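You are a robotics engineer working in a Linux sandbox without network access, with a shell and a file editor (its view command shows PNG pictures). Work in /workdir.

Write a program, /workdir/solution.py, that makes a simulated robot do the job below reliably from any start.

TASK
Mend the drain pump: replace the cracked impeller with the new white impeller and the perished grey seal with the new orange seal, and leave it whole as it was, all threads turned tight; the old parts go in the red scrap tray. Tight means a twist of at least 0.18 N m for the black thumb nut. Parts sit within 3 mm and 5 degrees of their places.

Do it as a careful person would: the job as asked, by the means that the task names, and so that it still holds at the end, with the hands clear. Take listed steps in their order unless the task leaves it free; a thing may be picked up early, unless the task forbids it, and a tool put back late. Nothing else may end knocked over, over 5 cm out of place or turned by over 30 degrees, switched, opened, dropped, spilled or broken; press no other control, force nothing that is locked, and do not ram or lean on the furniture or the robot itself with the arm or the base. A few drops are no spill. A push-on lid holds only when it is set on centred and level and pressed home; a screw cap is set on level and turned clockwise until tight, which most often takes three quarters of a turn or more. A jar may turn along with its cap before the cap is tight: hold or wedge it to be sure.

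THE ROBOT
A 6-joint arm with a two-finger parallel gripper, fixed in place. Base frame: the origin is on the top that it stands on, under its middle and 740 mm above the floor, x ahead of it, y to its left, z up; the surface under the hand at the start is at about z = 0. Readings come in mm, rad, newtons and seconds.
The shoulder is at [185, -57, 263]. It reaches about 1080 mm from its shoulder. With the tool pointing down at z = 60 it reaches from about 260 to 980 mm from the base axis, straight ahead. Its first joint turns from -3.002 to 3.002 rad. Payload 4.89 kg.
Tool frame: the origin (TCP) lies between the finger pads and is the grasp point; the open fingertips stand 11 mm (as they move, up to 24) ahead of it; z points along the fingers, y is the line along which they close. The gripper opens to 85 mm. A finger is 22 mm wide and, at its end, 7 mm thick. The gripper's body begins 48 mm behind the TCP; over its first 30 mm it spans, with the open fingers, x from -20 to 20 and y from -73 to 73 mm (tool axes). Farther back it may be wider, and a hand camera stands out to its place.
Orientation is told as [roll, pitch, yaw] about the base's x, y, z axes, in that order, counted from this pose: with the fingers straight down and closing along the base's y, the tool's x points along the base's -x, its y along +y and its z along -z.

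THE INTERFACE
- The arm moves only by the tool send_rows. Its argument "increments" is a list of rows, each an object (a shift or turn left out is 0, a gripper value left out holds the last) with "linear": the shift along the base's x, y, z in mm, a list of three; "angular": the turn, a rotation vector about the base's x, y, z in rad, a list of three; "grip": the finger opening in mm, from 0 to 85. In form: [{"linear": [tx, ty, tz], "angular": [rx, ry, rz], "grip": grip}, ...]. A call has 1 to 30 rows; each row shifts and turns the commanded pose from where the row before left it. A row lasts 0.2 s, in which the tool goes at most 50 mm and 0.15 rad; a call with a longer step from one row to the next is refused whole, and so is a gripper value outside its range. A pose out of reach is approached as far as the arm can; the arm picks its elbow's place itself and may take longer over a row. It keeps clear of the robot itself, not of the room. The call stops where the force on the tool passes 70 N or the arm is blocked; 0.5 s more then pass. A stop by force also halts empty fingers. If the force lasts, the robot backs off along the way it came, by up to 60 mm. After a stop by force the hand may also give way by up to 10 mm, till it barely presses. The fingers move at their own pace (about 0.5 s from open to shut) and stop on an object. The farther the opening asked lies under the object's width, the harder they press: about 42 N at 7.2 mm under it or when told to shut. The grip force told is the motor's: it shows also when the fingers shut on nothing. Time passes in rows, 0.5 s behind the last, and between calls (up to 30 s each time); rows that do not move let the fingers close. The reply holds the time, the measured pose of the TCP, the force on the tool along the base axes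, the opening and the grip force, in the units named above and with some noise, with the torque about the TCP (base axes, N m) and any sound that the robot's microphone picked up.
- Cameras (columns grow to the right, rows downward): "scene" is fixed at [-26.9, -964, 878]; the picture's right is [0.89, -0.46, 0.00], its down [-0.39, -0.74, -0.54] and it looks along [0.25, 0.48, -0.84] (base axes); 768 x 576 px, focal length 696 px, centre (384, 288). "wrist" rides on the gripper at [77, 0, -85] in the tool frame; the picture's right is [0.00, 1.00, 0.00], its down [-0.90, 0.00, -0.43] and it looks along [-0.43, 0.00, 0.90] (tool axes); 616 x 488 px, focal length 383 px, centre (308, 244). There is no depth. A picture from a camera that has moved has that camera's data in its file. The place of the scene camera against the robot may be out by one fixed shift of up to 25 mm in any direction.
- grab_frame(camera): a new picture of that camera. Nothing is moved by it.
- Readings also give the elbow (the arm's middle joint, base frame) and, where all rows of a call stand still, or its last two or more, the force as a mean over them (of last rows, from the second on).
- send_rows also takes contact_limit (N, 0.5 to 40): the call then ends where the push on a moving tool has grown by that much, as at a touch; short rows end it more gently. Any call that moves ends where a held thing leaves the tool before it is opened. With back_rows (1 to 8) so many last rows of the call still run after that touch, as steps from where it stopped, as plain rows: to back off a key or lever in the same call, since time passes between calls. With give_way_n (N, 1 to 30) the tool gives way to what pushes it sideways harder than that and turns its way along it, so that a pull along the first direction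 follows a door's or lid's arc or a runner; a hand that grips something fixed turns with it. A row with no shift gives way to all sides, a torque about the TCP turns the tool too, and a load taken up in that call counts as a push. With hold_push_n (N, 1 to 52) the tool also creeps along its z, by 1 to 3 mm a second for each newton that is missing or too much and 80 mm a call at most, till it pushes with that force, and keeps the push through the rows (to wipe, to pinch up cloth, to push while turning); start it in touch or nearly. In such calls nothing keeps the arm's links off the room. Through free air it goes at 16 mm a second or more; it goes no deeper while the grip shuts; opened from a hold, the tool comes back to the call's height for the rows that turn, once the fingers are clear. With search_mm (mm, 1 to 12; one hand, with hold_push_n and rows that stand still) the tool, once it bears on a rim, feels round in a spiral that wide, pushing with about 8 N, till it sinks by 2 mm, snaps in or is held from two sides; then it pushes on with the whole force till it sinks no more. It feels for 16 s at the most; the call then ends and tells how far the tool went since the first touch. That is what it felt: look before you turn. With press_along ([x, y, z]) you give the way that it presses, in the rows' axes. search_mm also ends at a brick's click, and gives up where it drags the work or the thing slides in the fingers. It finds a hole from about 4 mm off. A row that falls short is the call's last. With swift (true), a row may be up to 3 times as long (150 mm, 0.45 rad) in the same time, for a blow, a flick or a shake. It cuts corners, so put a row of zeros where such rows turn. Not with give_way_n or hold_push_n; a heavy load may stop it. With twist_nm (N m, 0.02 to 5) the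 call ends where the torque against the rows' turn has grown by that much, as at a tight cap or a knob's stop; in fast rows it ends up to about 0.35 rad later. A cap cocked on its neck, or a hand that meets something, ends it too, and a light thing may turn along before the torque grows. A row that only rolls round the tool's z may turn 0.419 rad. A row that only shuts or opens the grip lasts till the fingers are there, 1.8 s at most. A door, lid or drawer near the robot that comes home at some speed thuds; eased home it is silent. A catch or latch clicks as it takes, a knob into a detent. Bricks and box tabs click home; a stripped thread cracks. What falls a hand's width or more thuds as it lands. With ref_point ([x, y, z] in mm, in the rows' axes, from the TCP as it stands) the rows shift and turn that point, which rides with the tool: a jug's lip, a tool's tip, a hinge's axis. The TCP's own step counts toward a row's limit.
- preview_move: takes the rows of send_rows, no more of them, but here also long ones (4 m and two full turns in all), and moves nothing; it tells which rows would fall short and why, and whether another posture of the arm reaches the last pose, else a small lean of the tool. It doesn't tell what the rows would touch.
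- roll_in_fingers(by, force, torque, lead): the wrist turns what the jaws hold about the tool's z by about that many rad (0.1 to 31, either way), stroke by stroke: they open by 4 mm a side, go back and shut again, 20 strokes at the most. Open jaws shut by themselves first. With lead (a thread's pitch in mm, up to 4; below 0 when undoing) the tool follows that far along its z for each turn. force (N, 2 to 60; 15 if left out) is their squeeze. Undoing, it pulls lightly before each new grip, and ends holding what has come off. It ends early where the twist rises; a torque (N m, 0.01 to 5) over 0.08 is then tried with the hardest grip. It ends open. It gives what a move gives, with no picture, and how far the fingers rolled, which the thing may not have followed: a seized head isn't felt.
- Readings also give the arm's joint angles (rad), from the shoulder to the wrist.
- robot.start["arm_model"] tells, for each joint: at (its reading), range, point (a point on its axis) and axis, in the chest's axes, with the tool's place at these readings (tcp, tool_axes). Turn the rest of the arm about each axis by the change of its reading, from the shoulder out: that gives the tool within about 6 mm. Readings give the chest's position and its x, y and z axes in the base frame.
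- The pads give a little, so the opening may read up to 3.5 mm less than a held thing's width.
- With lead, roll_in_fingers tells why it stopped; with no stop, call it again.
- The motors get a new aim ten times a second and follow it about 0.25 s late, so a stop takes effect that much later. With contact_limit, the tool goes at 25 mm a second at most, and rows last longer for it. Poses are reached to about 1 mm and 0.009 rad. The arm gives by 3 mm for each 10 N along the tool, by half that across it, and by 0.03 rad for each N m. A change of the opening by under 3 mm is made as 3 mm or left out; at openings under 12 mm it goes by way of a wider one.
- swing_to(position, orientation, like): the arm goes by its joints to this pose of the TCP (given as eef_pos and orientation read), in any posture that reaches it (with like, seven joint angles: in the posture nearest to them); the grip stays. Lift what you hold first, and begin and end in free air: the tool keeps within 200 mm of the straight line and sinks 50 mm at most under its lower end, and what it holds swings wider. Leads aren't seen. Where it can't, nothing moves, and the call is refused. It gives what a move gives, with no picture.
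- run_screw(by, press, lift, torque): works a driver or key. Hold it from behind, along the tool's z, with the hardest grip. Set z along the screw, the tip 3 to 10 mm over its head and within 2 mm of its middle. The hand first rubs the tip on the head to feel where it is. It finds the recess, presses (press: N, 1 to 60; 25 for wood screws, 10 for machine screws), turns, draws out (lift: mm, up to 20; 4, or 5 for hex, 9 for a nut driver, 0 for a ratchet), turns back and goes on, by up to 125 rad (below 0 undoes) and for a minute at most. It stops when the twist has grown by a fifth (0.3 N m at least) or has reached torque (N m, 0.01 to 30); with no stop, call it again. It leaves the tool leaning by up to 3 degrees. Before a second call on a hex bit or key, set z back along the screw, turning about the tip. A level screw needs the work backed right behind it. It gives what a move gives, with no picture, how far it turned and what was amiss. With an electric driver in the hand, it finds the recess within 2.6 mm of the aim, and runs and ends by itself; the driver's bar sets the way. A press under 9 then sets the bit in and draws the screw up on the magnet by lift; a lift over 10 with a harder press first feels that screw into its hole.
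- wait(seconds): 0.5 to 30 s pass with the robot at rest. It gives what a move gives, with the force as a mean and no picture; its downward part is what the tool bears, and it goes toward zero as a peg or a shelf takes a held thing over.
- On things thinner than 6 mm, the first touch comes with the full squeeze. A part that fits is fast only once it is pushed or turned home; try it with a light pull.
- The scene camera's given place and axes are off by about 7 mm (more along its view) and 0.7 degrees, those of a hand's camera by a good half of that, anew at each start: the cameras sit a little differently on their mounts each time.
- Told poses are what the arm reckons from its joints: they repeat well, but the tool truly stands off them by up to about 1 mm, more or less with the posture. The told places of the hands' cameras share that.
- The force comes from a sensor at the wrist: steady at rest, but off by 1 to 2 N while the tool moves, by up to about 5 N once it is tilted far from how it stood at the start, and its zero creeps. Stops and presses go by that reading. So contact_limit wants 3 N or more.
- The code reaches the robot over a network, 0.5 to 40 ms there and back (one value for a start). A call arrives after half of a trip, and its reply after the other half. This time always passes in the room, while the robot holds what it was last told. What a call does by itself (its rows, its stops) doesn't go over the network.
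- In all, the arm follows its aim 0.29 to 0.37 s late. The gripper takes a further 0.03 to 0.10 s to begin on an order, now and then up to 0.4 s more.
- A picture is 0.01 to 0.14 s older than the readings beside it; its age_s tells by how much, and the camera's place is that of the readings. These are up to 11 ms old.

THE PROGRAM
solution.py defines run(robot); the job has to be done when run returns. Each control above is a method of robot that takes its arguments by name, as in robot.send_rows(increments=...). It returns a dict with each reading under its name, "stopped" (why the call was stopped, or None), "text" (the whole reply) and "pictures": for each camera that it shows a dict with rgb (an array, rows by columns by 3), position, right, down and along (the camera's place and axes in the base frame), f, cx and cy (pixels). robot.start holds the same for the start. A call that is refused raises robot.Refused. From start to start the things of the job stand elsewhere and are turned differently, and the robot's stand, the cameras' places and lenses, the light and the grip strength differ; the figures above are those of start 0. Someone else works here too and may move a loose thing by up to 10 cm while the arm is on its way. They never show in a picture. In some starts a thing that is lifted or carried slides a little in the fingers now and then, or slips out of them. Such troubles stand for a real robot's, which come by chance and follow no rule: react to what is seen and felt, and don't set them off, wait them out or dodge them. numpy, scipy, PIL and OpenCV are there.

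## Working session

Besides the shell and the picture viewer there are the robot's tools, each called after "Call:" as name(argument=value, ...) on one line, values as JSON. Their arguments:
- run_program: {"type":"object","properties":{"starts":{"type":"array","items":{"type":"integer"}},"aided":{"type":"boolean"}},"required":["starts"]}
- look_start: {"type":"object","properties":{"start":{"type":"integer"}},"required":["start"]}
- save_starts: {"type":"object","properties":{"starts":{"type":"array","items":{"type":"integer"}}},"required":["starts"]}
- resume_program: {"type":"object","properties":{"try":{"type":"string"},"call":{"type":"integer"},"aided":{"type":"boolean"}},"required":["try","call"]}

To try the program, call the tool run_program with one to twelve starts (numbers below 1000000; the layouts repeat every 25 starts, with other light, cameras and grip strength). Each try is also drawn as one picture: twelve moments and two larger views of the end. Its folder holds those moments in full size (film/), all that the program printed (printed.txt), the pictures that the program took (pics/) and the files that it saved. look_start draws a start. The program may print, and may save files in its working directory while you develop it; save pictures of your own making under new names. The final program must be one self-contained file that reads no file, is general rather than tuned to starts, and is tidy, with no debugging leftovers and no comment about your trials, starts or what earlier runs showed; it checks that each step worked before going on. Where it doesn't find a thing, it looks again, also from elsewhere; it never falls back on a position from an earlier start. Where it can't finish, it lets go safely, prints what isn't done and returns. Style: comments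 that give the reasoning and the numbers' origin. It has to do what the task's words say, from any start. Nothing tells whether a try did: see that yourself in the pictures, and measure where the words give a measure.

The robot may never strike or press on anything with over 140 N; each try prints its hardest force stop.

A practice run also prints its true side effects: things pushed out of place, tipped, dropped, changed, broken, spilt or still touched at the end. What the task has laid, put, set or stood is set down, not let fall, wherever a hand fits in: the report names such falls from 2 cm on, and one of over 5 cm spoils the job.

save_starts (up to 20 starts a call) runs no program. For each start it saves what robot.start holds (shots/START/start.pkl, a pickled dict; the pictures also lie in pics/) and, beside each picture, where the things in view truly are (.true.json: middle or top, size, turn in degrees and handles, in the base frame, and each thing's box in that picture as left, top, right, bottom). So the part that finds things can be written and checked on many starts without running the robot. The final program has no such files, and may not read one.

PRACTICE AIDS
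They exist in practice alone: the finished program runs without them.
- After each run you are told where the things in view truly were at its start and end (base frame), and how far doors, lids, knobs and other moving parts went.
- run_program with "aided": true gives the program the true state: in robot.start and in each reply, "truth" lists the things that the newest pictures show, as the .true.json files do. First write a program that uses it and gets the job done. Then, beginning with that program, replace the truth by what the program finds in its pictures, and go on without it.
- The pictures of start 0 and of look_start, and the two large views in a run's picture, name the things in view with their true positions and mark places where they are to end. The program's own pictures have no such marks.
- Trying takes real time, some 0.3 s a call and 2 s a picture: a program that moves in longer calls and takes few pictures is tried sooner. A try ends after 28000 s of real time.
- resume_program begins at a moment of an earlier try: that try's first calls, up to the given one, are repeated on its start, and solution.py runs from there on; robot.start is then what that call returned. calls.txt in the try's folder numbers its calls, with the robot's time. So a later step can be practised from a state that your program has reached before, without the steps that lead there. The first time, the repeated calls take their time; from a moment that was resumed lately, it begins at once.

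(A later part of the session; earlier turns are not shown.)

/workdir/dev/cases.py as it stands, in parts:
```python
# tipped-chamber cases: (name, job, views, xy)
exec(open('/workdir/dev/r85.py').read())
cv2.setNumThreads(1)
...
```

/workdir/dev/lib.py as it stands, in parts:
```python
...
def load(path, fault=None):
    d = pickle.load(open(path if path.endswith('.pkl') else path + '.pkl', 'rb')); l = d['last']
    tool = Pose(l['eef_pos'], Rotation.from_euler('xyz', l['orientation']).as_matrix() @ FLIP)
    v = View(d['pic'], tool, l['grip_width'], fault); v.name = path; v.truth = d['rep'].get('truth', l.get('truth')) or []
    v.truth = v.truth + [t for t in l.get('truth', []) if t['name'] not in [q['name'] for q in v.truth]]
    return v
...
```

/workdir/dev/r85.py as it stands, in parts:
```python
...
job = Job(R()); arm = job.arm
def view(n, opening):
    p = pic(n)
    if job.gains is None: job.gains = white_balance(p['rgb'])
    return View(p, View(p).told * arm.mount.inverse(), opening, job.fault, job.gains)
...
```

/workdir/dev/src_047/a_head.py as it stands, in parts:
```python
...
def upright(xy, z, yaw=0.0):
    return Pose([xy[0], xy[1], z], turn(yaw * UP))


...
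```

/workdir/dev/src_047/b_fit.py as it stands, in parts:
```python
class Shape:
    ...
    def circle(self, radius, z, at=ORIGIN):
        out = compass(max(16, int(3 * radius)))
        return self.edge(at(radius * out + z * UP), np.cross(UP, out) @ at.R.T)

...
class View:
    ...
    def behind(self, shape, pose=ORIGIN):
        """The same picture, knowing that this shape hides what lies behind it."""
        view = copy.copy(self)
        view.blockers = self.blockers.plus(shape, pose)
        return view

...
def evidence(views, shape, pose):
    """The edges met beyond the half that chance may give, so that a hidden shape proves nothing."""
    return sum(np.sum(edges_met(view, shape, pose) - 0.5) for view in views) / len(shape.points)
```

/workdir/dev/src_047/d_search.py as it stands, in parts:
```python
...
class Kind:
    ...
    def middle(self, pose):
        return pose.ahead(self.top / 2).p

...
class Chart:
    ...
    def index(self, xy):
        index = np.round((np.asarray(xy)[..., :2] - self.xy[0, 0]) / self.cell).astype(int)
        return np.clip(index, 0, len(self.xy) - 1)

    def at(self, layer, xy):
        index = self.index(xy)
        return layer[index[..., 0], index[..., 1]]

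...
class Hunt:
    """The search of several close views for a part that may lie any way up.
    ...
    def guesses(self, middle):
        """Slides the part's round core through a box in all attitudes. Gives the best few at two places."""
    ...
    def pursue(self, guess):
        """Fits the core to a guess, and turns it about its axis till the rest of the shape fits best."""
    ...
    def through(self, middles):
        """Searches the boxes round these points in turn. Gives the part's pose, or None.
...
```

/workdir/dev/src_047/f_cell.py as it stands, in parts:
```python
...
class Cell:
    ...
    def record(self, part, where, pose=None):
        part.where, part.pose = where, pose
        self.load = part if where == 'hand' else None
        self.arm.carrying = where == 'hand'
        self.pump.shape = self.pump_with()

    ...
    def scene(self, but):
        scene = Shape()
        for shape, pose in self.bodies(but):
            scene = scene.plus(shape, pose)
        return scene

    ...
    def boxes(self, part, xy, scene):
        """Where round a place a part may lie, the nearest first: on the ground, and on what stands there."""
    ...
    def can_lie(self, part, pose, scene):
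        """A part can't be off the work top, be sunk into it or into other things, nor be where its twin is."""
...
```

Call:
run_program(starts=[99,100,101,102,103,104,105,106,107,108,109,110])

```text
start 99: the program ran to its end; ended at 874 s after 584 calls; force stops 0; side effects: none; picture: runs/047_start99/film.png
truly, at the start (base frame, mm): pump motor middle [289.0, -543.0, 70.0], turned -82.0 degrees; new orange seal middle [408.0, -333.0, 15.0], turned 26.0 degrees; grey pump chamber middle [276.0, -545.0, 110.0], turned -82.0 degrees; new white impeller middle [141.0, -550.0, 21.0], turned 120.0 degrees; black thumb nut middle [282.0, -490.0, 126.0], turned -82.0 degrees; black thumb nut middle [296.0, -597.0, 126.0], turned -82.0 degrees; tray top [205.0, -750.0, 13.0], turned -95.0 degrees
truly, at the end (base frame, mm): pump motor middle [289.0, -542.0, 70.0], turned -82.0 degrees; grey pump chamber middle [275.0, -544.0, 110.0], turned -82.0 degrees; new white impeller middle [289.0, -542.0, 100.0], turned 98.0 degrees; black thumb nut middle [282.0, -489.0, 126.0], turned 49.0 degrees; black thumb nut middle [297.0, -596.0, 126.0], turned 152.0 degrees; cracked impeller middle [202.0, -788.0, 25.0], turned -90.0 degrees; perished grey seal middle [207.0, -721.0, 19.0], turned -97.0 degrees; tray top [205.0, -750.0, 13.0], turned -95.0 degrees; pump repair board middle [273.0, -545.0, 5.0], turned -95.0 degrees; drain pump leaflet middle [555.0, -521.0, 133.0], turned -93.0 degrees; red scrap tray middle [205.0, -750.0, 23.0], turned -95.0 degrees
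The pump is mended.

start 100: the program ran to its end; ended at 983 s after 602 calls; force stops 0; side effects: none; picture: runs/047_start100/film.png
truly, at the start (base frame, mm): pump motor middle [246.0, -473.0, 70.0], turned -76.0 degrees; new orange seal middle [366.0, -293.0, 15.0], turned -47.0 degrees; grey pump chamber middle [233.0, -476.0, 110.0], turned -76.0 degrees; new white impeller middle [128.0, -356.0, 21.0], turned -79.0 degrees; black thumb nut middle [233.0, -420.0, 126.0], turned -76.0 degrees; black thumb nut middle [259.0, -525.0, 126.0], turned -76.0 degrees; perished grey seal middle [246.0, -473.0, 81.0], turned -76.0 degrees; tray top [192.0, -734.0, 13.0], turned -94.0 degrees; pump repair board middle [257.0, -528.0, 5.0], turned -94.0 degrees; red scrap tray middle [192.0, -734.0, 23.0], turned -94.0 degrees
truly, at the end (base frame, mm): pump motor middle [246.0, -472.0, 70.0], turned -76.0 degrees; grey pump chamber middle [233.0, -476.0, 110.0], turned -76.0 degrees; new white impeller middle [246.0, -472.0, 100.0], turned -167.0 degrees; black thumb nut middle [233.0, -420.0, 126.0], turned -94.0 degrees; black thumb nut middle [259.0, -525.0, 126.0], turned 65.0 degrees; cracked impeller middle [190.0, -772.0, 25.0], turned -90.0 degrees; perished grey seal middle [194.0, -707.0, 19.0], turned -92.0 degrees; tray top [192.0, -734.0, 13.0], turned -94.0 degrees; pump repair board middle [257.0, -528.0, 5.0], turned -94.0 degrees; drain pump leaflet middle [527.0, -518.0, 133.0], turned -94.0 degrees; red scrap tray middle [192.0, -734.0, 23.0], turned -94.0 degrees
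Mishap: the picture doesn't show the new impeller.
The pump is mended.

start 101: the program ran to its end; ended at 1020 s after 657 calls; force stops 1, the hardest at 70 N; side effects: none; picture: runs/047_start101/film.png
truly, at the start (base frame, mm): pump motor middle [267.0, -441.0, 70.0], turned -72.0 degrees; new orange seal middle [396.0, -329.0, 15.0], turned 28.0 degrees; grey pump chamber middle [254.0, -445.0, 110.0], turned -72.0 degrees; new white impeller middle [286.0, -195.0, 21.0], turned 70.0 degrees; black thumb nut middle [250.0, -390.0, 126.0], turned -72.0 degrees; black thumb nut middle [284.0, -492.0, 126.0], turned -72.0 degrees; tray top [298.0, -694.0, 13.0], turned -85.0 degrees; drain pump leaflet middle [593.0, -406.0, 133.0], turned -85.0 degrees
truly, at the end (base frame, mm): pump motor middle [266.0, -441.0, 70.0], turned -72.0 degrees; grey pump chamber middle [253.0, -445.0, 110.0], turned -73.0 degrees; new white impeller middle [266.0, -441.0, 100.0], turned 17.0 degrees; black thumb nut middle [250.0, -390.0, 126.0], turned -6.0 degrees; black thumb nut middle [283.0, -492.0, 126.0], turned 95.0 degrees; cracked impeller middle [301.0, -732.0, 25.0], turned -90.0 degrees; perished grey seal middle [295.0, -667.0, 19.0], turned -60.0 degrees; tray top [297.0, -694.0, 13.0], turned -85.0 degrees; pump repair board middle [329.0, -481.0, 5.0], turned -85.0 degrees; red scrap tray middle [297.0, -694.0, 23.0], turned -85.0 degrees; drain pump leaflet middle [593.0, -406.0, 133.0], turned -85.0 degrees
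Mishap: the fingers lost the chamber.
The pump is mended.

start 102: the program ran to its end; ended at 886 s after 588 calls; force stops 0; side effects: none; picture: runs/047_start102/film.png
truly, at the start (base frame, mm): pump motor middle [292.0, -550.0, 70.0], turned -60.0 degrees; new orange seal middle [335.0, -393.0, 15.0], turned -142.0 degrees; grey pump chamber middle [280.0, -557.0, 110.0], turned -60.0 degrees; new white impeller middle [215.0, -262.0, 21.0], turned -56.0 degrees; black thumb nut middle [265.0, -504.0, 126.0], turned -60.0 degrees; black thumb nut middle [319.0, -597.0, 126.0], turned -60.0 degrees; tray top [240.0, -754.0, 13.0], turned -91.0 degrees
truly, at the end (base frame, mm): pump motor middle [291.0, -550.0, 70.0], turned -60.0 degrees; grey pump chamber middle [279.0, -557.0, 110.0], turned -60.0 degrees; new white impeller middle [291.0, -550.0, 100.0], turned -59.0 degrees; black thumb nut middle [264.0, -504.0, 126.0], turned 124.0 degrees; black thumb nut middle [318.0, -597.0, 126.0], turned -129.0 degrees; cracked impeller middle [239.0, -792.0, 25.0], turned -89.0 degrees; perished grey seal middle [240.0, -726.0, 19.0], turned -61.0 degrees; tray top [240.0, -754.0, 13.0], turned -91.0 degrees; pump repair board middle [294.0, -545.0, 5.0], turned -91.0 degrees; red scrap tray middle [240.0, -754.0, 23.0], turned -91.0 degrees; drain pump leaflet middle [575.0, -490.0, 133.0], turned -92.0 degrees
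The pump is mended.

start 103: the program ran to its end; ended at 936 s after 618 calls; force stops 0; side effects: none; picture: runs/047_start103/film.png
truly, at the start (base frame, mm): pump motor middle [266.0, -504.0, 70.0], turned -108.0 degrees; new orange seal middle [340.0, -339.0, 15.0], turned -110.0 degrees; grey pump chamber middle [253.0, -500.0, 110.0], turned -108.0 degrees; new white impeller middle [190.0, -361.0, 21.0], turned -116.0 degrees; black thumb nut middle [283.0, -452.0, 126.0], turned -108.0 degrees; black thumb nut middle [250.0, -555.0, 126.0], turned -108.0 degrees; tray top [216.0, -738.0, 13.0], turned -94.0 degrees; pump repair board middle [282.0, -533.0, 5.0], turned -94.0 degrees; red scrap tray middle [216.0, -738.0, 23.0], turned -94.0 degrees
truly, at the end (base frame, mm): pump motor middle [266.0, -503.0, 70.0], turned -108.0 degrees; grey pump chamber middle [254.0, -498.0, 110.0], turned -108.0 degrees; new white impeller middle [266.0, -503.0, 100.0], turned -107.0 degrees; black thumb nut middle [283.0, -451.0, 126.0], turned 144.0 degrees; black thumb nut middle [250.0, -554.0, 126.0], turned 162.0 degrees; cracked impeller middle [213.0, -776.0, 25.0], turned -89.0 degrees; perished grey seal middle [218.0, -710.0, 19.0], turned -123.0 degrees; tray top [216.0, -738.0, 13.0], turned -94.0 degrees; pump repair board middle [282.0, -532.0, 5.0], turned -94.0 degrees; drain pump leaflet middle [552.0, -531.0, 133.0], turned -94.0 degrees; red scrap tray middle [216.0, -738.0, 23.0], turned -94.0 degrees
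Mishap: the picture doesn't show the first thumb nut.
The pump is mended.

start 104: the program ran to its end; ended at 958 s after 642 calls; force stops 0; side effects: none; picture: runs/047_start104/film.png
truly, at the start (base frame, mm): pump motor middle [224.0, 478.0, 70.0], turned 110.0 degrees; new orange seal middle [212.0, 278.0, 15.0], turned 69.0 degrees; grey pump chamber middle [237.0, 482.0, 110.0], turned 110.0 degrees; new white impeller middle [309.0, 310.0, 21.0], turned -157.0 degrees; black thumb nut middle [243.0, 427.0, 126.0], turned 110.0 degrees; black thumb nut middle [206.0, 528.0, 126.0], turned 110.0 degrees; cracked impeller middle [224.0, 478.0, 100.0], turned 110.0 degrees; tray top [285.0, 676.0, 13.0], turned 95.0 degrees; drain pump leaflet middle [-32.0, 460.0, 133.0], turned 95.0 degrees; pump repair board middle [255.0, 462.0, 5.0], turned 95.0 degrees; red scrap tray middle [285.0, 676.0, 23.0], turned 95.0 degrees
truly, at the end (base frame, mm): pump motor middle [224.0, 478.0, 70.0], turned 110.0 degrees; grey pump chamber middle [237.0, 482.0, 110.0], turned 110.0 degrees; new white impeller middle [224.0, 478.0, 100.0], turned -160.0 degrees; black thumb nut middle [242.0, 427.0, 126.0], turned -154.0 degrees; black thumb nut middle [206.0, 528.0, 126.0], turned -111.0 degrees; cracked impeller middle [289.0, 639.0, 25.0], turned 90.0 degrees; perished grey seal middle [283.0, 705.0, 19.0], turned 119.0 degrees; tray top [285.0, 676.0, 13.0], turned 95.0 degrees; pump repair board middle [255.0, 462.0, 5.0], turned 95.0 degrees; drain pump leaflet middle [-32.0, 460.0, 133.0], turned 95.0 degrees; red scrap tray middle [285.0, 676.0, 23.0], turned 95.0 degrees
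Mishap: the fingers met something beside the perished seal.
Mishap: the fingers met something beside the perished seal.
The pump is mended.

start 105: the program ran to its end; ended at 1001 s after 675 calls; force stops 0; side effects: none; picture: runs/047_start105/film.png
truly, at the start (base frame, mm): pump motor middle [295.0, -431.0, 70.0], turned -66.0 degrees; new orange seal middle [323.0, -270.0, 15.0], turned -19.0 degrees; grey pump chamber middle [283.0, -436.0, 110.0], turned -66.0 degrees; new white impeller middle [242.0, -281.0, 21.0], turned 1.0 degrees; black thumb nut middle [273.0, -382.0, 126.0], turned -66.0 degrees; black thumb nut middle [318.0, -480.0, 126.0], turned -66.0 degrees; cracked impeller middle [295.0, -431.0, 100.0], turned -66.0 degrees; tray top [299.0, -641.0, 13.0], turned -161.0 degrees; pump repair board middle [332.0, -486.0, 5.0], turned -85.0 degrees; red scrap tray middle [299.0, -641.0, 23.0], turned -161.0 degrees; drain pump leaflet middle [599.0, -428.0, 133.0], turned -86.0 degrees
truly, at the end (base frame, mm): pump motor middle [296.0, -431.0, 70.0], turned -66.0 degrees; grey pump chamber middle [284.0, -436.0, 110.0], turned -66.0 degrees; new white impeller middle [296.0, -431.0, 100.0], turned 24.0 degrees; black thumb nut middle [274.0, -381.0, 126.0], turned 30.0 degrees; black thumb nut middle [317.0, -480.0, 126.0], turned 81.0 degrees; cracked impeller middle [263.0, -654.0, 25.0], turned -150.0 degrees; perished grey seal middle [325.0, -631.0, 19.0], turned -120.0 degrees; tray top [299.0, -641.0, 13.0], turned -161.0 degrees; pump repair board middle [332.0, -486.0, 5.0], turned -85.0 degrees; red scrap tray middle [299.0, -641.0, 23.0], turned -161.0 degrees; drain pump leaflet middle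 [599.0, -428.0, 133.0], turned -86.0 degrees
Mishap: the fingers lost the first thumb nut.
Mishap: the fingers lost the new seal.
The pump is mended.

start 106: the program ran to its end; ended at 976 s after 476 calls; force stops 0; side effects: none; picture: runs/047_start106/film.png
truly, at the start (base frame, mm): pump motor middle [304.0, -432.0, 70.0], turned -133.0 degrees; new orange seal middle [358.0, -267.0, 15.0], turned 151.0 degrees; grey pump chamber middle [294.0, -423.0, 110.0], turned -133.0 degrees; new white impeller middle [218.0, -256.0, 21.0], turned 110.0 degrees; black thumb nut middle [341.0, -392.0, 126.0], turned -133.0 degrees; black thumb nut middle [267.0, -472.0, 126.0], turned -133.0 degrees; tray top [269.0, -693.0, 13.0], turned -91.0 degrees; pump repair board middle [321.0, -484.0, 5.0], turned -91.0 degrees; red scrap tray middle [269.0, -693.0, 23.0], turned -91.0 degrees
truly, at the end (base frame, mm): pump motor middle [304.0, -432.0, 70.0], turned -133.0 degrees; new orange seal middle [304.0, -433.0, 81.0], turned -85.0 degrees; grey pump chamber middle [91.0, -775.0, 28.0], turned 177.0 degrees; new white impeller middle [304.0, -432.0, 100.0], turned 137.0 degrees; black thumb nut middle [131.0, -433.0, 9.0], turned -55.0 degrees; black thumb nut middle [396.0, -525.0, 18.0], turned -45.0 degrees; cracked impeller middle [270.0, -731.0, 25.0], turned -90.0 degrees; perished grey seal middle [270.0, -665.0, 19.0], turned -151.0 degrees; tray top [269.0, -693.0, 13.0], turned -91.0 degrees; drain pump leaflet middle [594.0, -441.0, 133.0], turned -91.0 degrees
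Mishap: the picture doesn't show the new seal.
Mishap: the fingers lost the chamber.
Stopped: the chamber is nowhere to be seen. Not done: fit the chamber; fit the first thumb nut; fit the second thumb nut; tighten the nuts; check the pump.

start 107: the program ran to its end; ended at 941 s after 603 calls; force stops 0; side effects: none; picture: runs/047_start107/film.png
truly, at the start (base frame, mm): pump motor middle [291.0, -440.0, 70.0], turned -75.0 degrees; new orange seal middle [325.0, -283.0, 15.0], turned 109.0 degrees; grey pump chamber middle [278.0, -443.0, 110.0], turned -75.0 degrees; new white impeller middle [166.0, -534.0, 21.0], turned -28.0 degrees; black thumb nut middle [277.0, -388.0, 126.0], turned -75.0 degrees; black thumb nut middle [305.0, -492.0, 126.0], turned -75.0 degrees; tray top [253.0, -703.0, 13.0], turned -89.0 degrees
truly, at the end (base frame, mm): pump motor middle [291.0, -440.0, 70.0], turned -75.0 degrees; grey pump chamber middle [278.0, -444.0, 110.0], turned -75.0 degrees; new white impeller middle [291.0, -440.0, 100.0], turned 17.0 degrees; black thumb nut middle [277.0, -388.0, 126.0], turned -65.0 degrees; black thumb nut middle [305.0, -492.0, 126.0], turned 69.0 degrees; cracked impeller middle [253.0, -743.0, 25.0], turned -90.0 degrees; perished grey seal middle [252.0, -677.0, 19.0], turned -91.0 degrees; tray top [253.0, -704.0, 13.0], turned -89.0 degrees; pump repair board middle [301.0, -493.0, 5.0], turned -89.0 degrees; drain pump leaflet middle [569.0, -448.0, 133.0], turned -90.0 degrees; red scrap tray middle [253.0, -704.0, 23.0], turned -89.0 degrees
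Mishap: the picture doesn't show the chamber.
The pump is mended.

start 108: the program ran to its end; ended at 1004 s after 606 calls; force stops 0; side effects: none; picture: runs/047_start108/film.png
truly, at the start (base frame, mm): pump motor middle [238.0, -534.0, 70.0], turned -107.0 degrees; new orange seal middle [322.0, -377.0, 15.0], turned 37.0 degrees; grey pump chamber middle [225.0, -530.0, 110.0], turned -107.0 degrees; new white impeller middle [143.0, -309.0, 21.0], turned 140.0 degrees; black thumb nut middle [254.0, -482.0, 126.0], turned -107.0 degrees; black thumb nut middle [222.0, -586.0, 126.0], turned -107.0 degrees; tray top [155.0, -746.0, 13.0], turned -93.0 degrees; drain pump leaflet middle [498.0, -458.0, 133.0], turned -92.0 degrees; pump repair board middle [216.0, -539.0, 5.0], turned -93.0 degrees
truly, at the end (base frame, mm): pump motor middle [238.0, -534.0, 70.0], turned -106.0 degrees; grey pump chamber middle [225.0, -529.0, 110.0], turned -106.0 degrees; new white impeller middle [238.0, -534.0, 100.0], turned 163.0 degrees; black thumb nut middle [253.0, -482.0, 126.0], turned 147.0 degrees; black thumb nut middle [223.0, -585.0, 126.0], turned -166.0 degrees; cracked impeller middle [153.0, -784.0, 25.0], turned -90.0 degrees; perished grey seal middle [159.0, -721.0, 19.0], turned 163.0 degrees; tray top [155.0, -746.0, 13.0], turned -93.0 degrees; pump repair board middle [216.0, -539.0, 5.0], turned -93.0 degrees; drain pump leaflet middle [499.0, -458.0, 133.0], turned -92.0 degrees; red scrap tray middle [155.0, -746.0, 23.0], turned -93.0 degrees
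Mishap: the fingers lost the perished seal.
The pump is mended.

start 109: the program ran to its end; ended at 906 s after 583 calls; force stops 0; side effects: none; picture: runs/047_start109/film.png
truly, at the start (base frame, mm): pump motor middle [327.0, -571.0, 70.0], turned -97.0 degrees; new orange seal middle [357.0, -416.0, 15.0], turned -43.0 degrees; grey pump chamber middle [314.0, -570.0, 110.0], turned -97.0 degrees; new white impeller middle [174.0, -344.0, 21.0], turned -145.0 degrees; black thumb nut middle [334.0, -518.0, 126.0], turned -97.0 degrees; black thumb nut middle [321.0, -625.0, 126.0], turned -97.0 degrees; tray top [199.0, -771.0, 13.0], turned -93.0 degrees
truly, at the end (base frame, mm): pump motor middle [328.0, -572.0, 70.0], turned -97.0 degrees; grey pump chamber middle [315.0, -570.0, 110.0], turned -97.0 degrees; new white impeller middle [328.0, -572.0, 100.0], turned -98.0 degrees; black thumb nut middle [334.0, -518.0, 126.0], turned -89.0 degrees; black thumb nut middle [321.0, -625.0, 126.0], turned -168.0 degrees; cracked impeller middle [198.0, -810.0, 25.0], turned -90.0 degrees; perished grey seal middle [201.0, -743.0, 19.0], turned -120.0 degrees; tray top [199.0, -771.0, 13.0], turned -93.0 degrees; pump repair board middle [259.0, -564.0, 5.0], turned -93.0 degrees; drain pump leaflet middle [548.0, -532.0, 133.0], turned -95.0 degrees; red scrap tray middle [199.0, -771.0, 23.0], turned -93.0 degrees
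The pump is mended.

start 110: the program ran to its end; ended at 938 s after 628 calls; force stops 0; side effects: none; picture: runs/047_start110/film.png
truly, at the start (base frame, mm): pump motor middle [232.0, -447.0, 70.0], turned -89.0 degrees; new orange seal middle [368.0, -440.0, 15.0], turned -121.0 degrees; grey pump chamber middle [218.0, -448.0, 110.0], turned -89.0 degrees; new white impeller middle [400.0, -210.0, 21.0], turned 61.0 degrees; black thumb nut middle [231.0, -393.0, 126.0], turned -89.0 degrees; black thumb nut middle [233.0, -501.0, 126.0], turned -89.0 degrees; tray top [211.0, -691.0, 13.0], turned -91.0 degrees; drain pump leaflet middle [535.0, -458.0, 133.0], turned -91.0 degrees; pump repair board middle [266.0, -482.0, 5.0], turned -91.0 degrees
truly, at the end (base frame, mm): pump motor middle [232.0, -447.0, 70.0], turned -89.0 degrees; grey pump chamber middle [218.0, -447.0, 110.0], turned -89.0 degrees; new white impeller middle [232.0, -447.0, 100.0], turned 1.0 degrees; black thumb nut middle [231.0, -393.0, 126.0], turned 7.0 degrees; black thumb nut middle [233.0, -501.0, 126.0], turned 47.0 degrees; cracked impeller middle [211.0, -729.0, 25.0], turned -90.0 degrees; perished grey seal middle [211.0, -663.0, 19.0], turned -89.0 degrees; tray top [211.0, -691.0, 13.0], turned -91.0 degrees; pump repair board middle [266.0, -482.0, 5.0], turned -91.0 degrees; drain pump leaflet middle [535.0, -458.0, 133.0], turned -91.0 degrees; red scrap tray middle [211.0, -691.0, 23.0], turned -91.0 degrees
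Mishap: the picture doesn't show the new seal.
The pump is mended.
```

View /workdir/runs/047_start106/film.png

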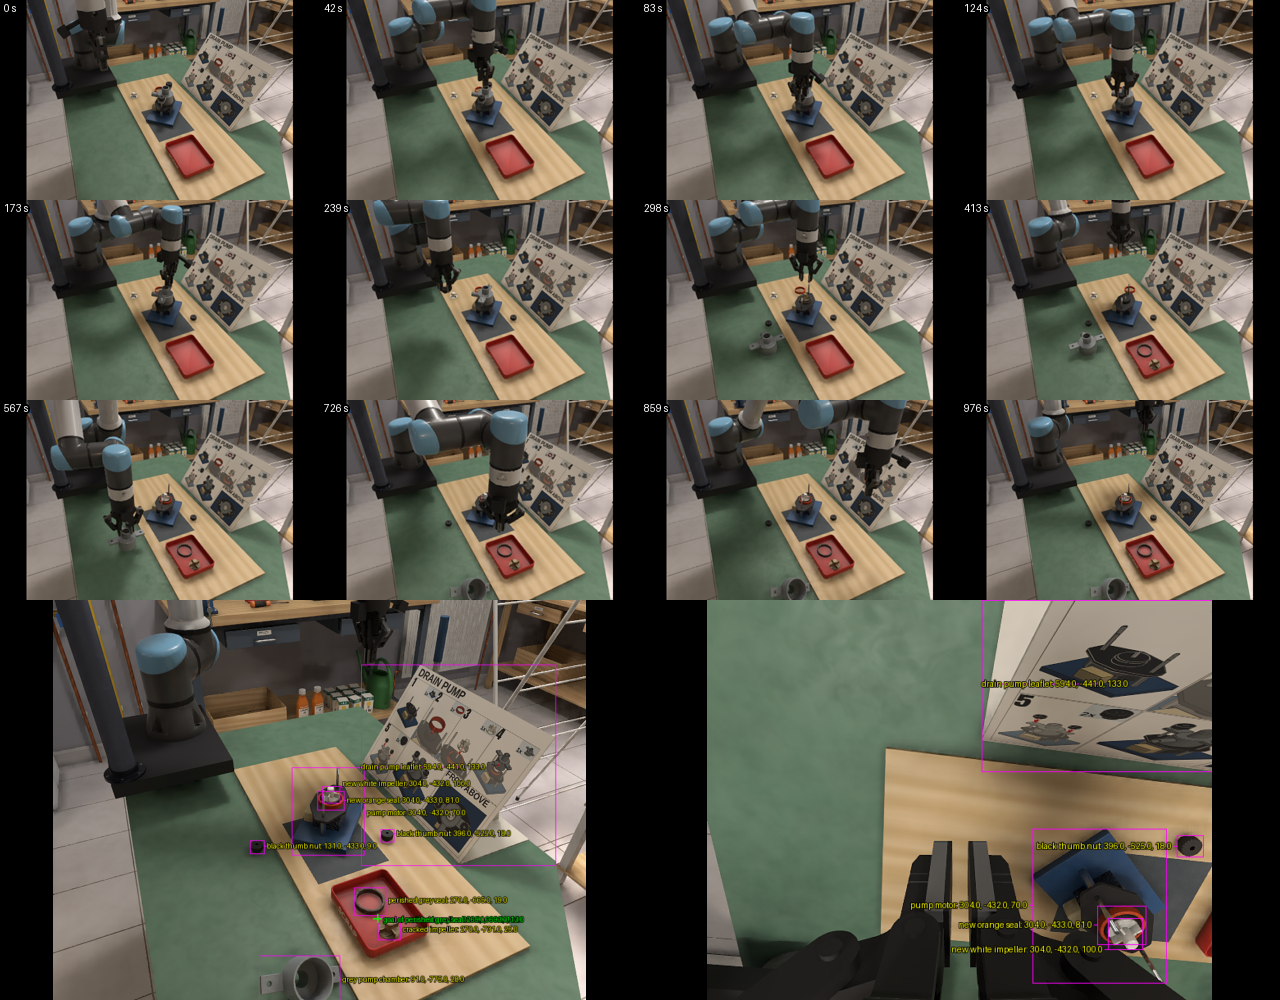

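```bash
cd /workdir && cat dev/r85.py; cat dev/mont.py; python3 - <<'E'
import json,glob
for f in sorted(glob.glob('runs/047_start106/pics/*_wrist.json'))[-62:]:
    j=json.load(open(f)); print(f[-14:-11], [round(x) for x in j['position']], end=' | ')
print(); print(j)
E
```

```text
exec(open('/workdir/dev/lib.py').read())
import time
P = '/workdir/runs/038_start85/pics/'
def pic(n, cam='wrist'):
    p = P + '%03d_%s' % (n, cam); d = json.load(open(p + '.json')); d['rgb'] = np.array(Image.open(p + '.png').convert('RGB')); return d
class R: start = pickle.load(open('/workdir/shots/85/start.pkl', 'rb'))
job = Job(R()); arm = job.arm
def view(n, opening):
    p = pic(n)
    if job.gains is None: job.gains = white_balance(p['rgb'])
    return View(p, View(p).told * arm.mount.inverse(), opening, job.fault, job.gains)
queue = [[3], [6, 8, 11, 13]]
job.from_above = lambda xy, h: [view(n, 85) for n in queue.pop(0)]
around = [[17, 19, 22, 24]]
job.from_around = lambda xy: [view(n, 0) for n in around.pop(0)]
job.places = lambda: board_guesses(View(pic(1, 'scene'), gains=white_balance(pic(1, 'scene')['rgb'])), arm.hub)
job.calibrate()
print('hub', arm.hub, 'pump', job.pump.pose.p, job.pump.pose.yaw, job.fault, 'tray', job.tray.pose.p)
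for p in job.nuts + [job.old_impeller, job.old_seal]: job.record(p, 'tray', job.tray.pose)
for p in (job.new_seal, job.new_impeller): job.record(p, 'pump')
job.record(job.chamber, 'loose', upright((6, -408), 0))
import sys, cv2, numpy as np
# usage: mont.py out cols scale file[:x0,y0,x1,y1][:r] ...
out, cols, sc = sys.argv[1], int(sys.argv[2]), float(sys.argv[3])
ims = []
for a in sys.argv[4:]:
    parts = a.split(':')
    im = cv2.imread(parts[0])
    for q in parts[1:]:
        if q == 'r': im = im[::-1, ::-1]
        elif q == 'g': im = (255 * (im / 255.) ** 0.55).astype(np.uint8)
        else:
            x0, y0, x1, y1 = map(int, q.split(',')); im = im[y0:y1, x0:x1]
    ims.append(cv2.resize(np.ascontiguousarray(im), None, fx=sc, fy=sc, interpolation=cv2.INTER_CUBIC if sc > 1 else cv2.INTER_AREA))
h = max(i.shape[0] for i in ims); w = max(i.shape[1] for i in ims)
rows = (len(ims) + cols - 1) // cols
M = np.zeros((rows * h, cols * w, 3), np.uint8)
for k, i in enumerate(ims):
    M[k // cols * h:k // cols * h + i.shape[0], k % cols * w:k % cols * w + i.shape[1]] = i
cv2.imwrite(out, M)
276 [380, -195, 299] | 278 [283, -248, 299] | 281 [334, -341, 338] | 285 [399, -362, 158] | 292 [398, -362, 123] | 298 [374, -392, 213] | 310 [355, -375, 228] | 333 [290, -230, 168] | 340 [288, -228, 133] | 345 [355, -375, 242] | 355 [356, -375, 251] | 358 [356, -376, 256] | 372 [87, -479, 196] | 378 [87, -480, 162] | 385 [25, -598, 338] | 387 [44, -493, 298] | 389 [152, -514, 298] | 391 [131, -618, 340] | 394 [179, -443, 332] | 396 [195, -337, 300] | 398 [86, -321, 303] | 400 [70, -426, 337] | 403 [240, -579, 338] | 405 [221, -474, 300] | 407 [329, -454, 299] | 409 [348, -559, 338] | 415 [13, -558, 338] | 420 [58, -460, 298] | 425 [-44, -414, 298] | 430 [-87, -512, 339] | 432 [155, -770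, 339] | 434 [152, -664, 300] | 437 [261, -660, 299] | 439 [264, -768, 339] | 444 [-30, -747, 339] | 450 [1, -647, 298] | 455 [-101, -606, 300] | 460 [-132, -708, 339] | 465 [-89, -510, 336] | 470 [-48, -434, 330] | 475 [4, -372, 326] | 481 [83, -326, 328] | 483 [292, -389, 338] | 485 [254, -290, 298] | 487 [357, -250, 298] | 489 [393, -350, 340] | 492 [472, -710, 339] | 494 [441, -609, 299] | 496 [336, -641, 299] | 498 [368, -742, 338] | 500 [456, -530, 339] | 502 [402, -437, 299] | 504 [497, -382, 299] | 506 [550, -474, 339] | 509 [473, -142, 318] | 512 [394, -68, 298] | 516 [321, -150, 307] | 519 [400, -223, 325] | 521 [529, -275, 340] | 523 [445, -209, 298] | 525 [513, -122, 299] | 527 [596, -190, 340] | 
{'position': [596.1, -190.2, 339.7], 'right': [0.1108, -0.9938, 0.003], 'down': [-0.8996, -0.0989, 0.4254], 'along': [-0.4225, -0.0498, -0.905], 'f': 382.7, 'cx': 308.0, 'cy': 244.0, 'age_s': 0.032}
```

Call:
save_starts(starts=[106,101,104])

```text
shots/106: start.pkl, pics/000_scene.true.json, pics/000_wrist.true.json
shots/101: start.pkl, pics/000_scene.true.json, pics/000_wrist.true.json
shots/104: start.pkl, pics/000_scene.true.json, pics/000_wrist.true.json
```

```bash
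cd /workdir && cat dev/lib.py; ls runs/047_start106/pics/*.png | head -14 | xargs -n1 basename | tr '\n' ' '; P=runs/047_start106/pics; python3 dev/mont.py /tmp/m106.png 4 0.55 $P/432_wrist.png $P/434_wrist.png $P/437_wrist.png $P/439_wrist.png $P/444_wrist.png $P/450_wrist.png $P/455_wrist.png $P/460_wrist.png $P/385_wrist.png $P/387_wrist.png $P/389_wrist.png $P/391_wrist.png; sed -n '1,/^class Ground/p' src/d_search.py; sed -n '/^def sightings/,/^class Hunt/p' src/d_search.py
```

```text
import sys, pickle, glob, json, os
src = ''.join(open(f).read() for f in sorted(glob.glob('/workdir/src/[a-g]_*.py')))
exec(compile(src, 'src', 'exec'))
np.set_printoptions(precision=2, suppress=True, linewidth=200)
def load(path, fault=None):
    d = pickle.load(open(path if path.endswith('.pkl') else path + '.pkl', 'rb')); l = d['last']
    tool = Pose(l['eef_pos'], Rotation.from_euler('xyz', l['orientation']).as_matrix() @ FLIP)
    v = View(d['pic'], tool, l['grip_width'], fault); v.name = path; v.truth = d['rep'].get('truth', l.get('truth')) or []
    v.truth = v.truth + [t for t in l.get('truth', []) if t['name'] not in [q['name'] for q in v.truth]]
    return v
def tpose(v, name, z=None):
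    t = [t for t in v.truth if name in t['name']][0]
    c = t.get('centre', t.get('top'))
    return upright(c, t['foot_top_z'][0] if z is None else z, math.radians(t['yaw']))
def draw(v, items, sc=3, crop=True, gamma=0.6):
    im = cv2.resize((255 * (v.rgb / 255) ** gamma).astype(np.uint8)[:, :, ::-1], None, fx=sc, fy=sc, interpolation=cv2.INTER_CUBIC)
    allp = []
    for shape, pose in items:
        pts, px, n = v.outline(shape, pose)
        if not len(pts): continue
        off, st = v.nearest_edges(px, n, 2); allp.append(px)
        for p, o, s in zip(px, off, st):
            col = (0, 255, 0) if abs(o) < 1 and s > 0.7 * CLEAR_EDGE else (0, 0, 255)
            cv2.circle(im, tuple(np.round(((p + 0.5) * sc - 0.5) * 8).astype(int)), 10, col, -1, cv2.LINE_AA, 3)
    if crop and allp:
        a = np.vstack(allp); lo = np.maximum(a.min(0) - 12, 0) * sc; hi = (a.max(0) + 12) * sc
        im = im[int(lo[1]):int(hi[1]), int(lo[0]):int(hi[0])]
    return im
def sheet(ims, cols, out='/tmp/m.png', maxw=1600):
    h = max(i.shape[0] for i in ims); w = max(i.shape[1] for i in ims)
    M = np.zeros(((len(ims) + cols - 1) // cols * h, cols * w, 3), np.uint8)
    for k, i in enumerate(ims): M[k // cols * h:k // cols * h + i.shape[0], k % cols * w:k % cols * w + i.shape[1]] = i
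    if M.shape[1] > maxw: M = cv2.resize(M, None, fx=maxw / M.shape[1], fy=maxw / M.shape[1], interpolation=cv2.INTER_AREA)
    cv2.imwrite(out, M)
from PIL import Image
def run_views(run):
    f = open(f'/workdir/runs/{run}/views.pkl', 'rb'); out = {}
    while True:
        try: d = pickle.load(f)
        except EOFError: return out
        out[d['n']] = d
def rview(run, n, meta=None, fault=None):
    meta = meta or run_views(run); d = meta[n]
    ns = [k for k in sorted(meta) if meta[k].get('camera', 'scene' if k == 1 else 'wrist') == 'wrist']
    files = sorted(glob.glob(f'/workdir/runs/{run}/pics/*_wrist.png'), key=lambda f: int(os.path.basename(f).split('_')[0]))
    p = files[len(files) - len(ns) + ns.index(n)][:-4]
    pic = json.load(open(p + '.json')); pic['rgb'] = np.array(Image.open(p + '.png').convert('RGB'))
    last = meta[max(meta)]
    v = View(pic, Pose(*d['tool']), d['opening'], last['fault'] if fault is None else fault, last['gains']); v.truth = d['truth'] or []; v.meta = d; v.name = p
    return v
NAMES = {'first thumb nut': 'black thumb nut', 'second thumb nut': 'black thumb nut', 'chamber': 'grey pump chamber', 'cracked impeller': 'cracked impeller', 'perished seal': 'perished grey seal', 'new seal': 'new orange seal', 'new impeller': 'new white impeller'}
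def dviews(pics): return [View(p, Pose(*t), o, f, g) for p, t, o, f, g in pics]
def dtruth(d, data=None):
    ts = d['truth'].get(NAMES[d['part']], [])
    ts = [t for t in ts if t['centre'][2] < 120]
    if d['part'] == 'second thumb nut':
        first = dtruth(data[[id(q) for q in data].index(id(d)) - 1])
        ts = sorted(ts, key=lambda t: -np.linalg.norm(np.subtract(t['centre'], first['centre'])))
    return ts[0] if ts else None
000_scene.png 000_wrist.png 001_scene.png 003_wrist.png 006_wrist.png 008_wrist.png 011_wrist.png 013_wrist.png 017_wrist.png 019_wrist.png 022_wrist.png 024_wrist.png 029_wrist.png 081_wrist.png 

def tints(rgb):
    """Red over green and green over blue, as shares of the whole light, and the brightness."""
    r, g, b = np.moveaxis(rgb, -1, 0)
    whole = r + g + b + 1
    return (r - g) / whole, (g - b) / whole, whole / 3


def white_balance(rgb):
    """Gains that undo a camera's colour cast, by the table's green."""
    pixels = cv2.GaussianBlur(rgb.astype(np.float32), (0, 0), 1.5).reshape(-1, 3)
    green = pixels[is_green(*tints(pixels))]
    if len(green) < 2000:
        return np.ones(3, np.float32)
    mean = np.median(green, 0)
    return (TABLE_GREEN * mean.sum() / mean).astype(np.float32)


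TABLE_GREEN = np.array([0.301, 0.379, 0.320])  # its shares of red, green and blue in white light


# Colours only point out where to try a shape, so their bounds are wide enough for any cast.
def is_wood(rg, gb, light):
    yellow = np.interp(light, (190, 235), (0.068, 0.035))  # glare washes it out
    return (rg > -0.003) & (rg < 0.11) & (gb > yellow / 2) & (gb < 0.15) & (rg + gb > yellow) & (light > 70)


def is_green(rg, gb, light):
    return (rg < -0.035) & (gb > 0.005) & (light > 30)


def is_blue(rg, gb, light):
    return (rg + gb < -0.08) & (gb < -0.03) & (light > 25)


def is_red(rg, gb, light):
    return (rg > 0.13) & (gb < 0.05) & (light > 35)


def is_orange(rg, gb, light):
    return (rg > 0.13) & (gb > 0.03) & (light > 35)


def is_pale(rg, gb, light):
    return (rg > -0.03) & (rg < 0.05) & (np.abs(gb) < 0.035) & (light > 95)


def is_grey(rg, gb, light):
    return (np.abs(rg + 0.01) < 0.03) & (gb > -0.06) & (gb < 0.025) & (light > 70)


def is_stained(rg, gb, light):
    return (rg > 0) & (rg < 0.12) & (gb > 0.02) & (light > 50) & (light < 170)


def is_dark(rg, gb, light):
    return (np.abs(rg) < 0.07) & (np.abs(gb) < 0.07) & (light < 105)


def is_dull(rg, gb, light):
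    return is_dark(rg, gb, 0.7 * light)


class Kind:
    """A kind of thing, as the search knows it.

    Its colour covers a patch of about this size at this level over its origin. It looks the same
    after a turn by period (0 for a round thing); core is the part of its shape that is round.
    """

    def __init__(self, shape, colour, size, level, top, period=0.0, core=None):
        self.shape, self.colour, self.core = shape, colour, core or shape
        self.size, self.level, self.top, self.period = size, level, top, period
        self.radius = size[0] / 2

    def turns(self):
        """The turns to try from the patch's own; a step moves the rim by some 5 mm."""
        step = 5 / self.radius
        if self.period < PI:
            return np.arange(0, self.period + 1e-9, step)
        return np.concatenate([half + step * np.arange(-3, 4) for half in np.arange(0, self.period - 1, PI)])

    def middle(self, pose):
        return pose.ahead(self.top / 2).p

    def turned_in(self, view, pose):
        """From its core's pose, the thing's pose and share of edges met, at up to 45 degrees about its axis.

        The core's edges fit at any turn, so each turn is tried with the other edges alone.
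        """
        if not self.period:
            return pose, agreement(view, self.shape, pose)
        most, marks = min(self.period / 2, PI / 4), self.shape.beyond(self.core)
        poses = (pose * upright((0, 0), 0, angle) for angle in np.arange(-most, most, 0.5 / self.radius))
        pose = max(poses, key=lambda p: slide(view, marks, p, 0)[0])
        return fit([view], self.shape, pose, (0.3, 0.3, 0, 0, 0, 0.02), reaches=(2, 2, 1.5))


class Chart:
    """A square grid on the table, seen from above."""

    def __init__(self, middle, reach, cell):
        steps = np.arange(-reach, reach + cell, cell)
        self.xy = np.stack(np.meshgrid(middle[0] + steps, middle[1] + steps, indexing='ij'), -1)
        self.cell = cell

    def paint(self, views, colour, z):
        """Which cells, at this height, show this colour in any of the views."""
        cells = np.dstack([self.xy, np.full(self.xy.shape[:2], z)])
        return np.max([sample(view.mask(colour), view.project(cells)) for view in views], 0)

    def patches(self, layer, size):
        """How much better the layer fills a rectangle than the band round it, and at which turn."""
        band = 4 + 0.12 * size[0]
        half = math.ceil((math.hypot(*size) / 2 + band) / self.cell)
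        x, y = np.mgrid[-half:half + 1, -half:half + 1] * self.cell
        angles = np.arange(18) * PI / 18 if size[0] != size[1] else np.zeros(1)
        scores = []
        for c, s in zip(np.cos(angles), np.sin(angles)):
            beyond = np.maximum(np.abs(c * x + s * y) - size[0] / 2, np.abs(c * y - s * x) - size[1] / 2)
            inner, outer = beyond <= 0, (beyond > 0) & (beyond <= band)
            scores.append(cv2.filter2D(layer, -1, (inner / inner.sum() - outer / outer.sum()).astype(np.float32)))
        return np.max(scores, 0), angles[np.argmax(scores, 0)]

    def blur(self, layer, mm):
        return cv2.GaussianBlur(layer.astype(np.float32), (0, 0), mm / self.cell)

    def opened(self, mask, mm):
        """The mask without what is narrower than this."""
        size = round(mm / self.cell) | 1
        brush = cv2.getStructuringElement(cv2.MORPH_ELLIPSE, (size, size))
        return cv2.morphologyEx(mask.astype(np.uint8), cv2.MORPH_OPEN, brush) > 0

    def depth(self, mask):
        """How far each cell lies inside the mask, in mm; below 0 outside it."""
        inner, outer = (cv2.distanceTransform(m.astype(np.uint8), cv2.DIST_L2, 5) for m in (mask, ~mask))
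        return np.clip(inner - outer, -1e4, 1e4) * self.cell

    def hull(self, xy):
        """The mask of all that lies between these points."""
        mask = np.zeros(self.xy.shape[:2], np.uint8)
        if len(xy):
            cv2.fillConvexPoly(mask, cv2.convexHull(self.index(xy)[:, ::-1].astype(np.int32)), 1)
        return mask > 0

    def index(self, xy):
        index = np.round((np.asarray(xy)[..., :2] - self.xy[0, 0]) / self.cell).astype(int)
        return np.clip(index, 0, len(self.xy) - 1)

    def at(self, layer, xy):
        index = self.index(xy)
        return layer[index[..., 0], index[..., 1]]

    def away(self, xy):
        return np.linalg.norm(self.xy - np.asarray(xy)[:2], axis=-1)

    def peaks(self, layer, least, apart, count):
        layer, found = layer.copy(), []
        while len(found) < count and layer.max() > least:
            found.append(self.xy.reshape(-1, 2)[layer.argmax()])
            layer[self.away(found[-1]) < apart] = least
        return found


def board_guesses(view, hub):
    """Where, in the arm's reach, a view from afar shows the most wood with blue on it."""
    chart = Chart(hub, 1000, 8)
    wood = chart.paint([view], is_wood, BOARD)
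    blue = chart.paint([view], is_blue, BOARD) * (chart.blur(wood, 50) > 0.2)
    reach = (chart.away(hub) > 380) & (chart.away(hub) < 760)
    return chart.peaks(chart.blur(wood + 4 * blue, 120) * reach, 0.1, 350, 2)


class Ground:
def sightings(views, kind, chart, allowed, height):
    """Upright poses at which a thing's colour stands out, with how well its shape fits, the best first.

    height tells for a place how high the thing's origin would lie there.
    """
    paint = chart.paint(views, kind.colour, height(chart.xy.mean((0, 1))) + kind.level)
    scores, angles = chart.patches(paint, kind.size)
    found = []
    for xy in chart.peaks(scores * allowed, max(0.06, 0.2 * (scores * allowed).max()), kind.radius, 6):
        guess = upright(xy, height(xy), chart.at(angles, xy))
        view = max(views, key=lambda v: len(v.outline(kind.shape, guess)[0]))
        _, pose = slide(view, kind.shape, guess, 10 + 0.15 * kind.radius, kind.turns())
        pose, share = fit([view], kind.shape, pose)
        found.append((share, pose))
    return sorted(found, key=lambda f: -f[0])


BOX = np.array([80.0, 80.0, 28.0])  # within this, a thing's picture shifts but hardly changes
# Axes that point every way, some 22 degrees apart.
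ATTITUDES = [turn(heading * UP) @ turn([0, tilt, 0]) for tilt in np.arange(9) * PI / 8
             for heading in np.linspace(0, 2 * PI, max(1, round(16 * math.sin(tilt))), endpoint=False)]


class Hunt:
```

View /tmp/m106.png

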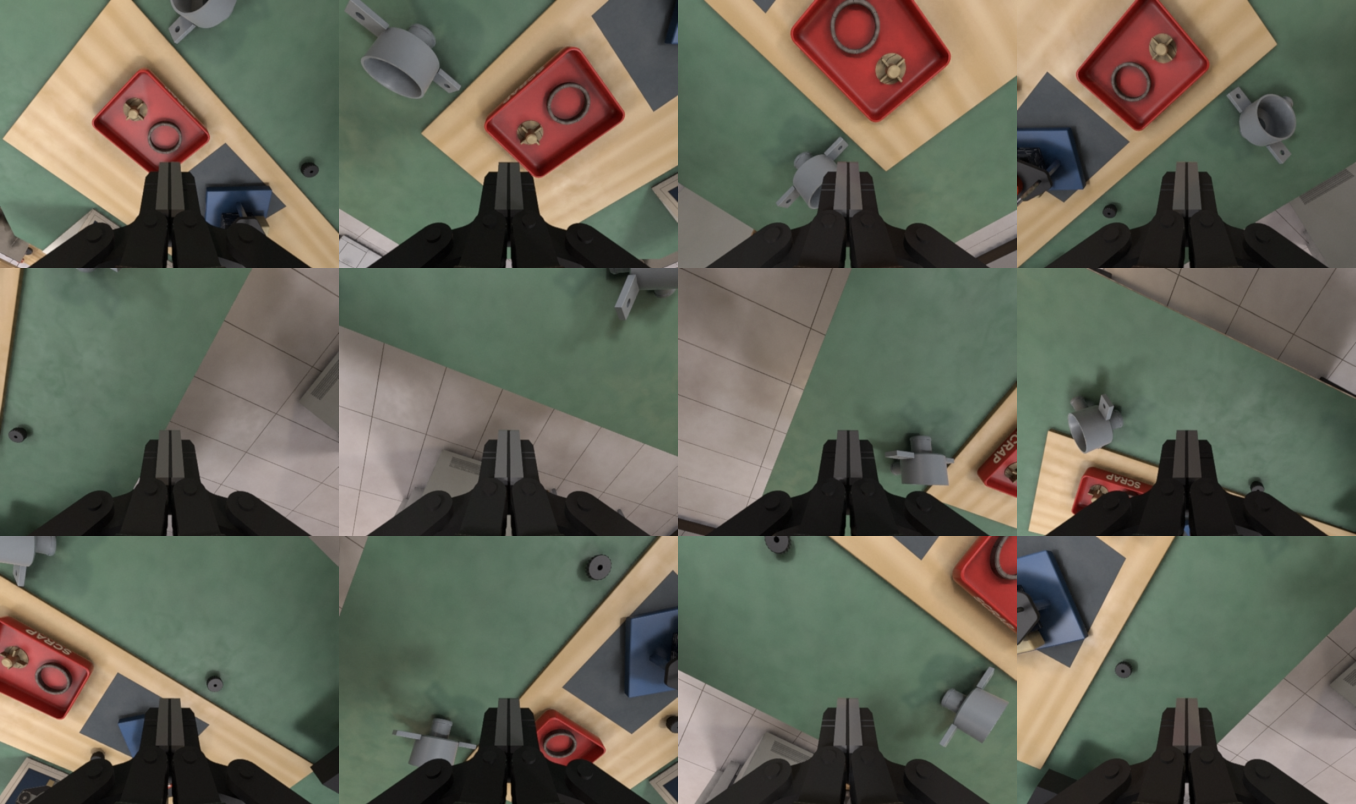

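```bash
cd /workdir && cat > dev/r106.py <<'E'
exec(open('/workdir/dev/r85.py').read().replace('038_start85', '047_start106').replace('shots/85', 'shots/106'))
job.record(job.chamber, 'loose', upright((88, -555), 0))
ST = {(88, -555): [385, 387, 389, 391], (208, -716): [432, 434, 437, 439], (-66, -677): [444, 450, 455, 460]}
E
cat > /tmp/q.py <<'E'
exec(open('/workdir/dev/r106.py').read())
g = job.ground; part = job.chamber; scene = job.scene(part)
print('room', g.chart.at(g.room, (91, -775)), 'free', g.chart.at(g.free, (91, -775)), 'board', g.chart.at(g.board, (91,-775)))
for xy, ns in ST.items():
    views = [view(n, 0).behind(scene) for n in ns]
    def poss(p):
        ok = job.can_lie(part, p, scene); print('     can_lie', ok, part.middle(p), round(p.tilt, 2), round(evidence(views, part.shape, p), 2)); return ok
    h = Hunt(views, part, poss)
    print(xy, h.through(job.boxes(part, np.array(xy), scene)), h.merit)
    h = Hunt(views, part, poss)
    gs = list(h.guesses(np.array([100, -780, 40.]))); print('  direct guesses', len(gs))
    for q in gs: h.pursue(q)
    print('  ', h.merit)
im = np.dstack([(g.room > 0) * 120, (g.board > 0) * 200, (g.free > 0) * 100]).astype(np.uint8)
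cv2.circle(im, tuple(int(v) for v in g.chart.index((91, -775))[::-1]), 8, (255, 255, 255)); cv2.imwrite('/tmp/g.png', cv2.resize(im, None, fx=2, fy=2))
E
python3 /tmp/q.py
```

```text
hub [60.1  0.2] pump [ 304.12 -431.63    0.  ] -2.3197156191530213 [ 0.29 -0.37  9.2   0.    0.   -0.  ] tray [ 269.83 -692.15    9.  ]
room 46.350395 free 46.350395 board -72.0
(88, -555) None 0.0
  direct guesses 0
   0.0
(208, -716) None 0.0
  direct guesses 5
   0.0
(-66, -677) None 0.0
  direct guesses 0
   0.0
```

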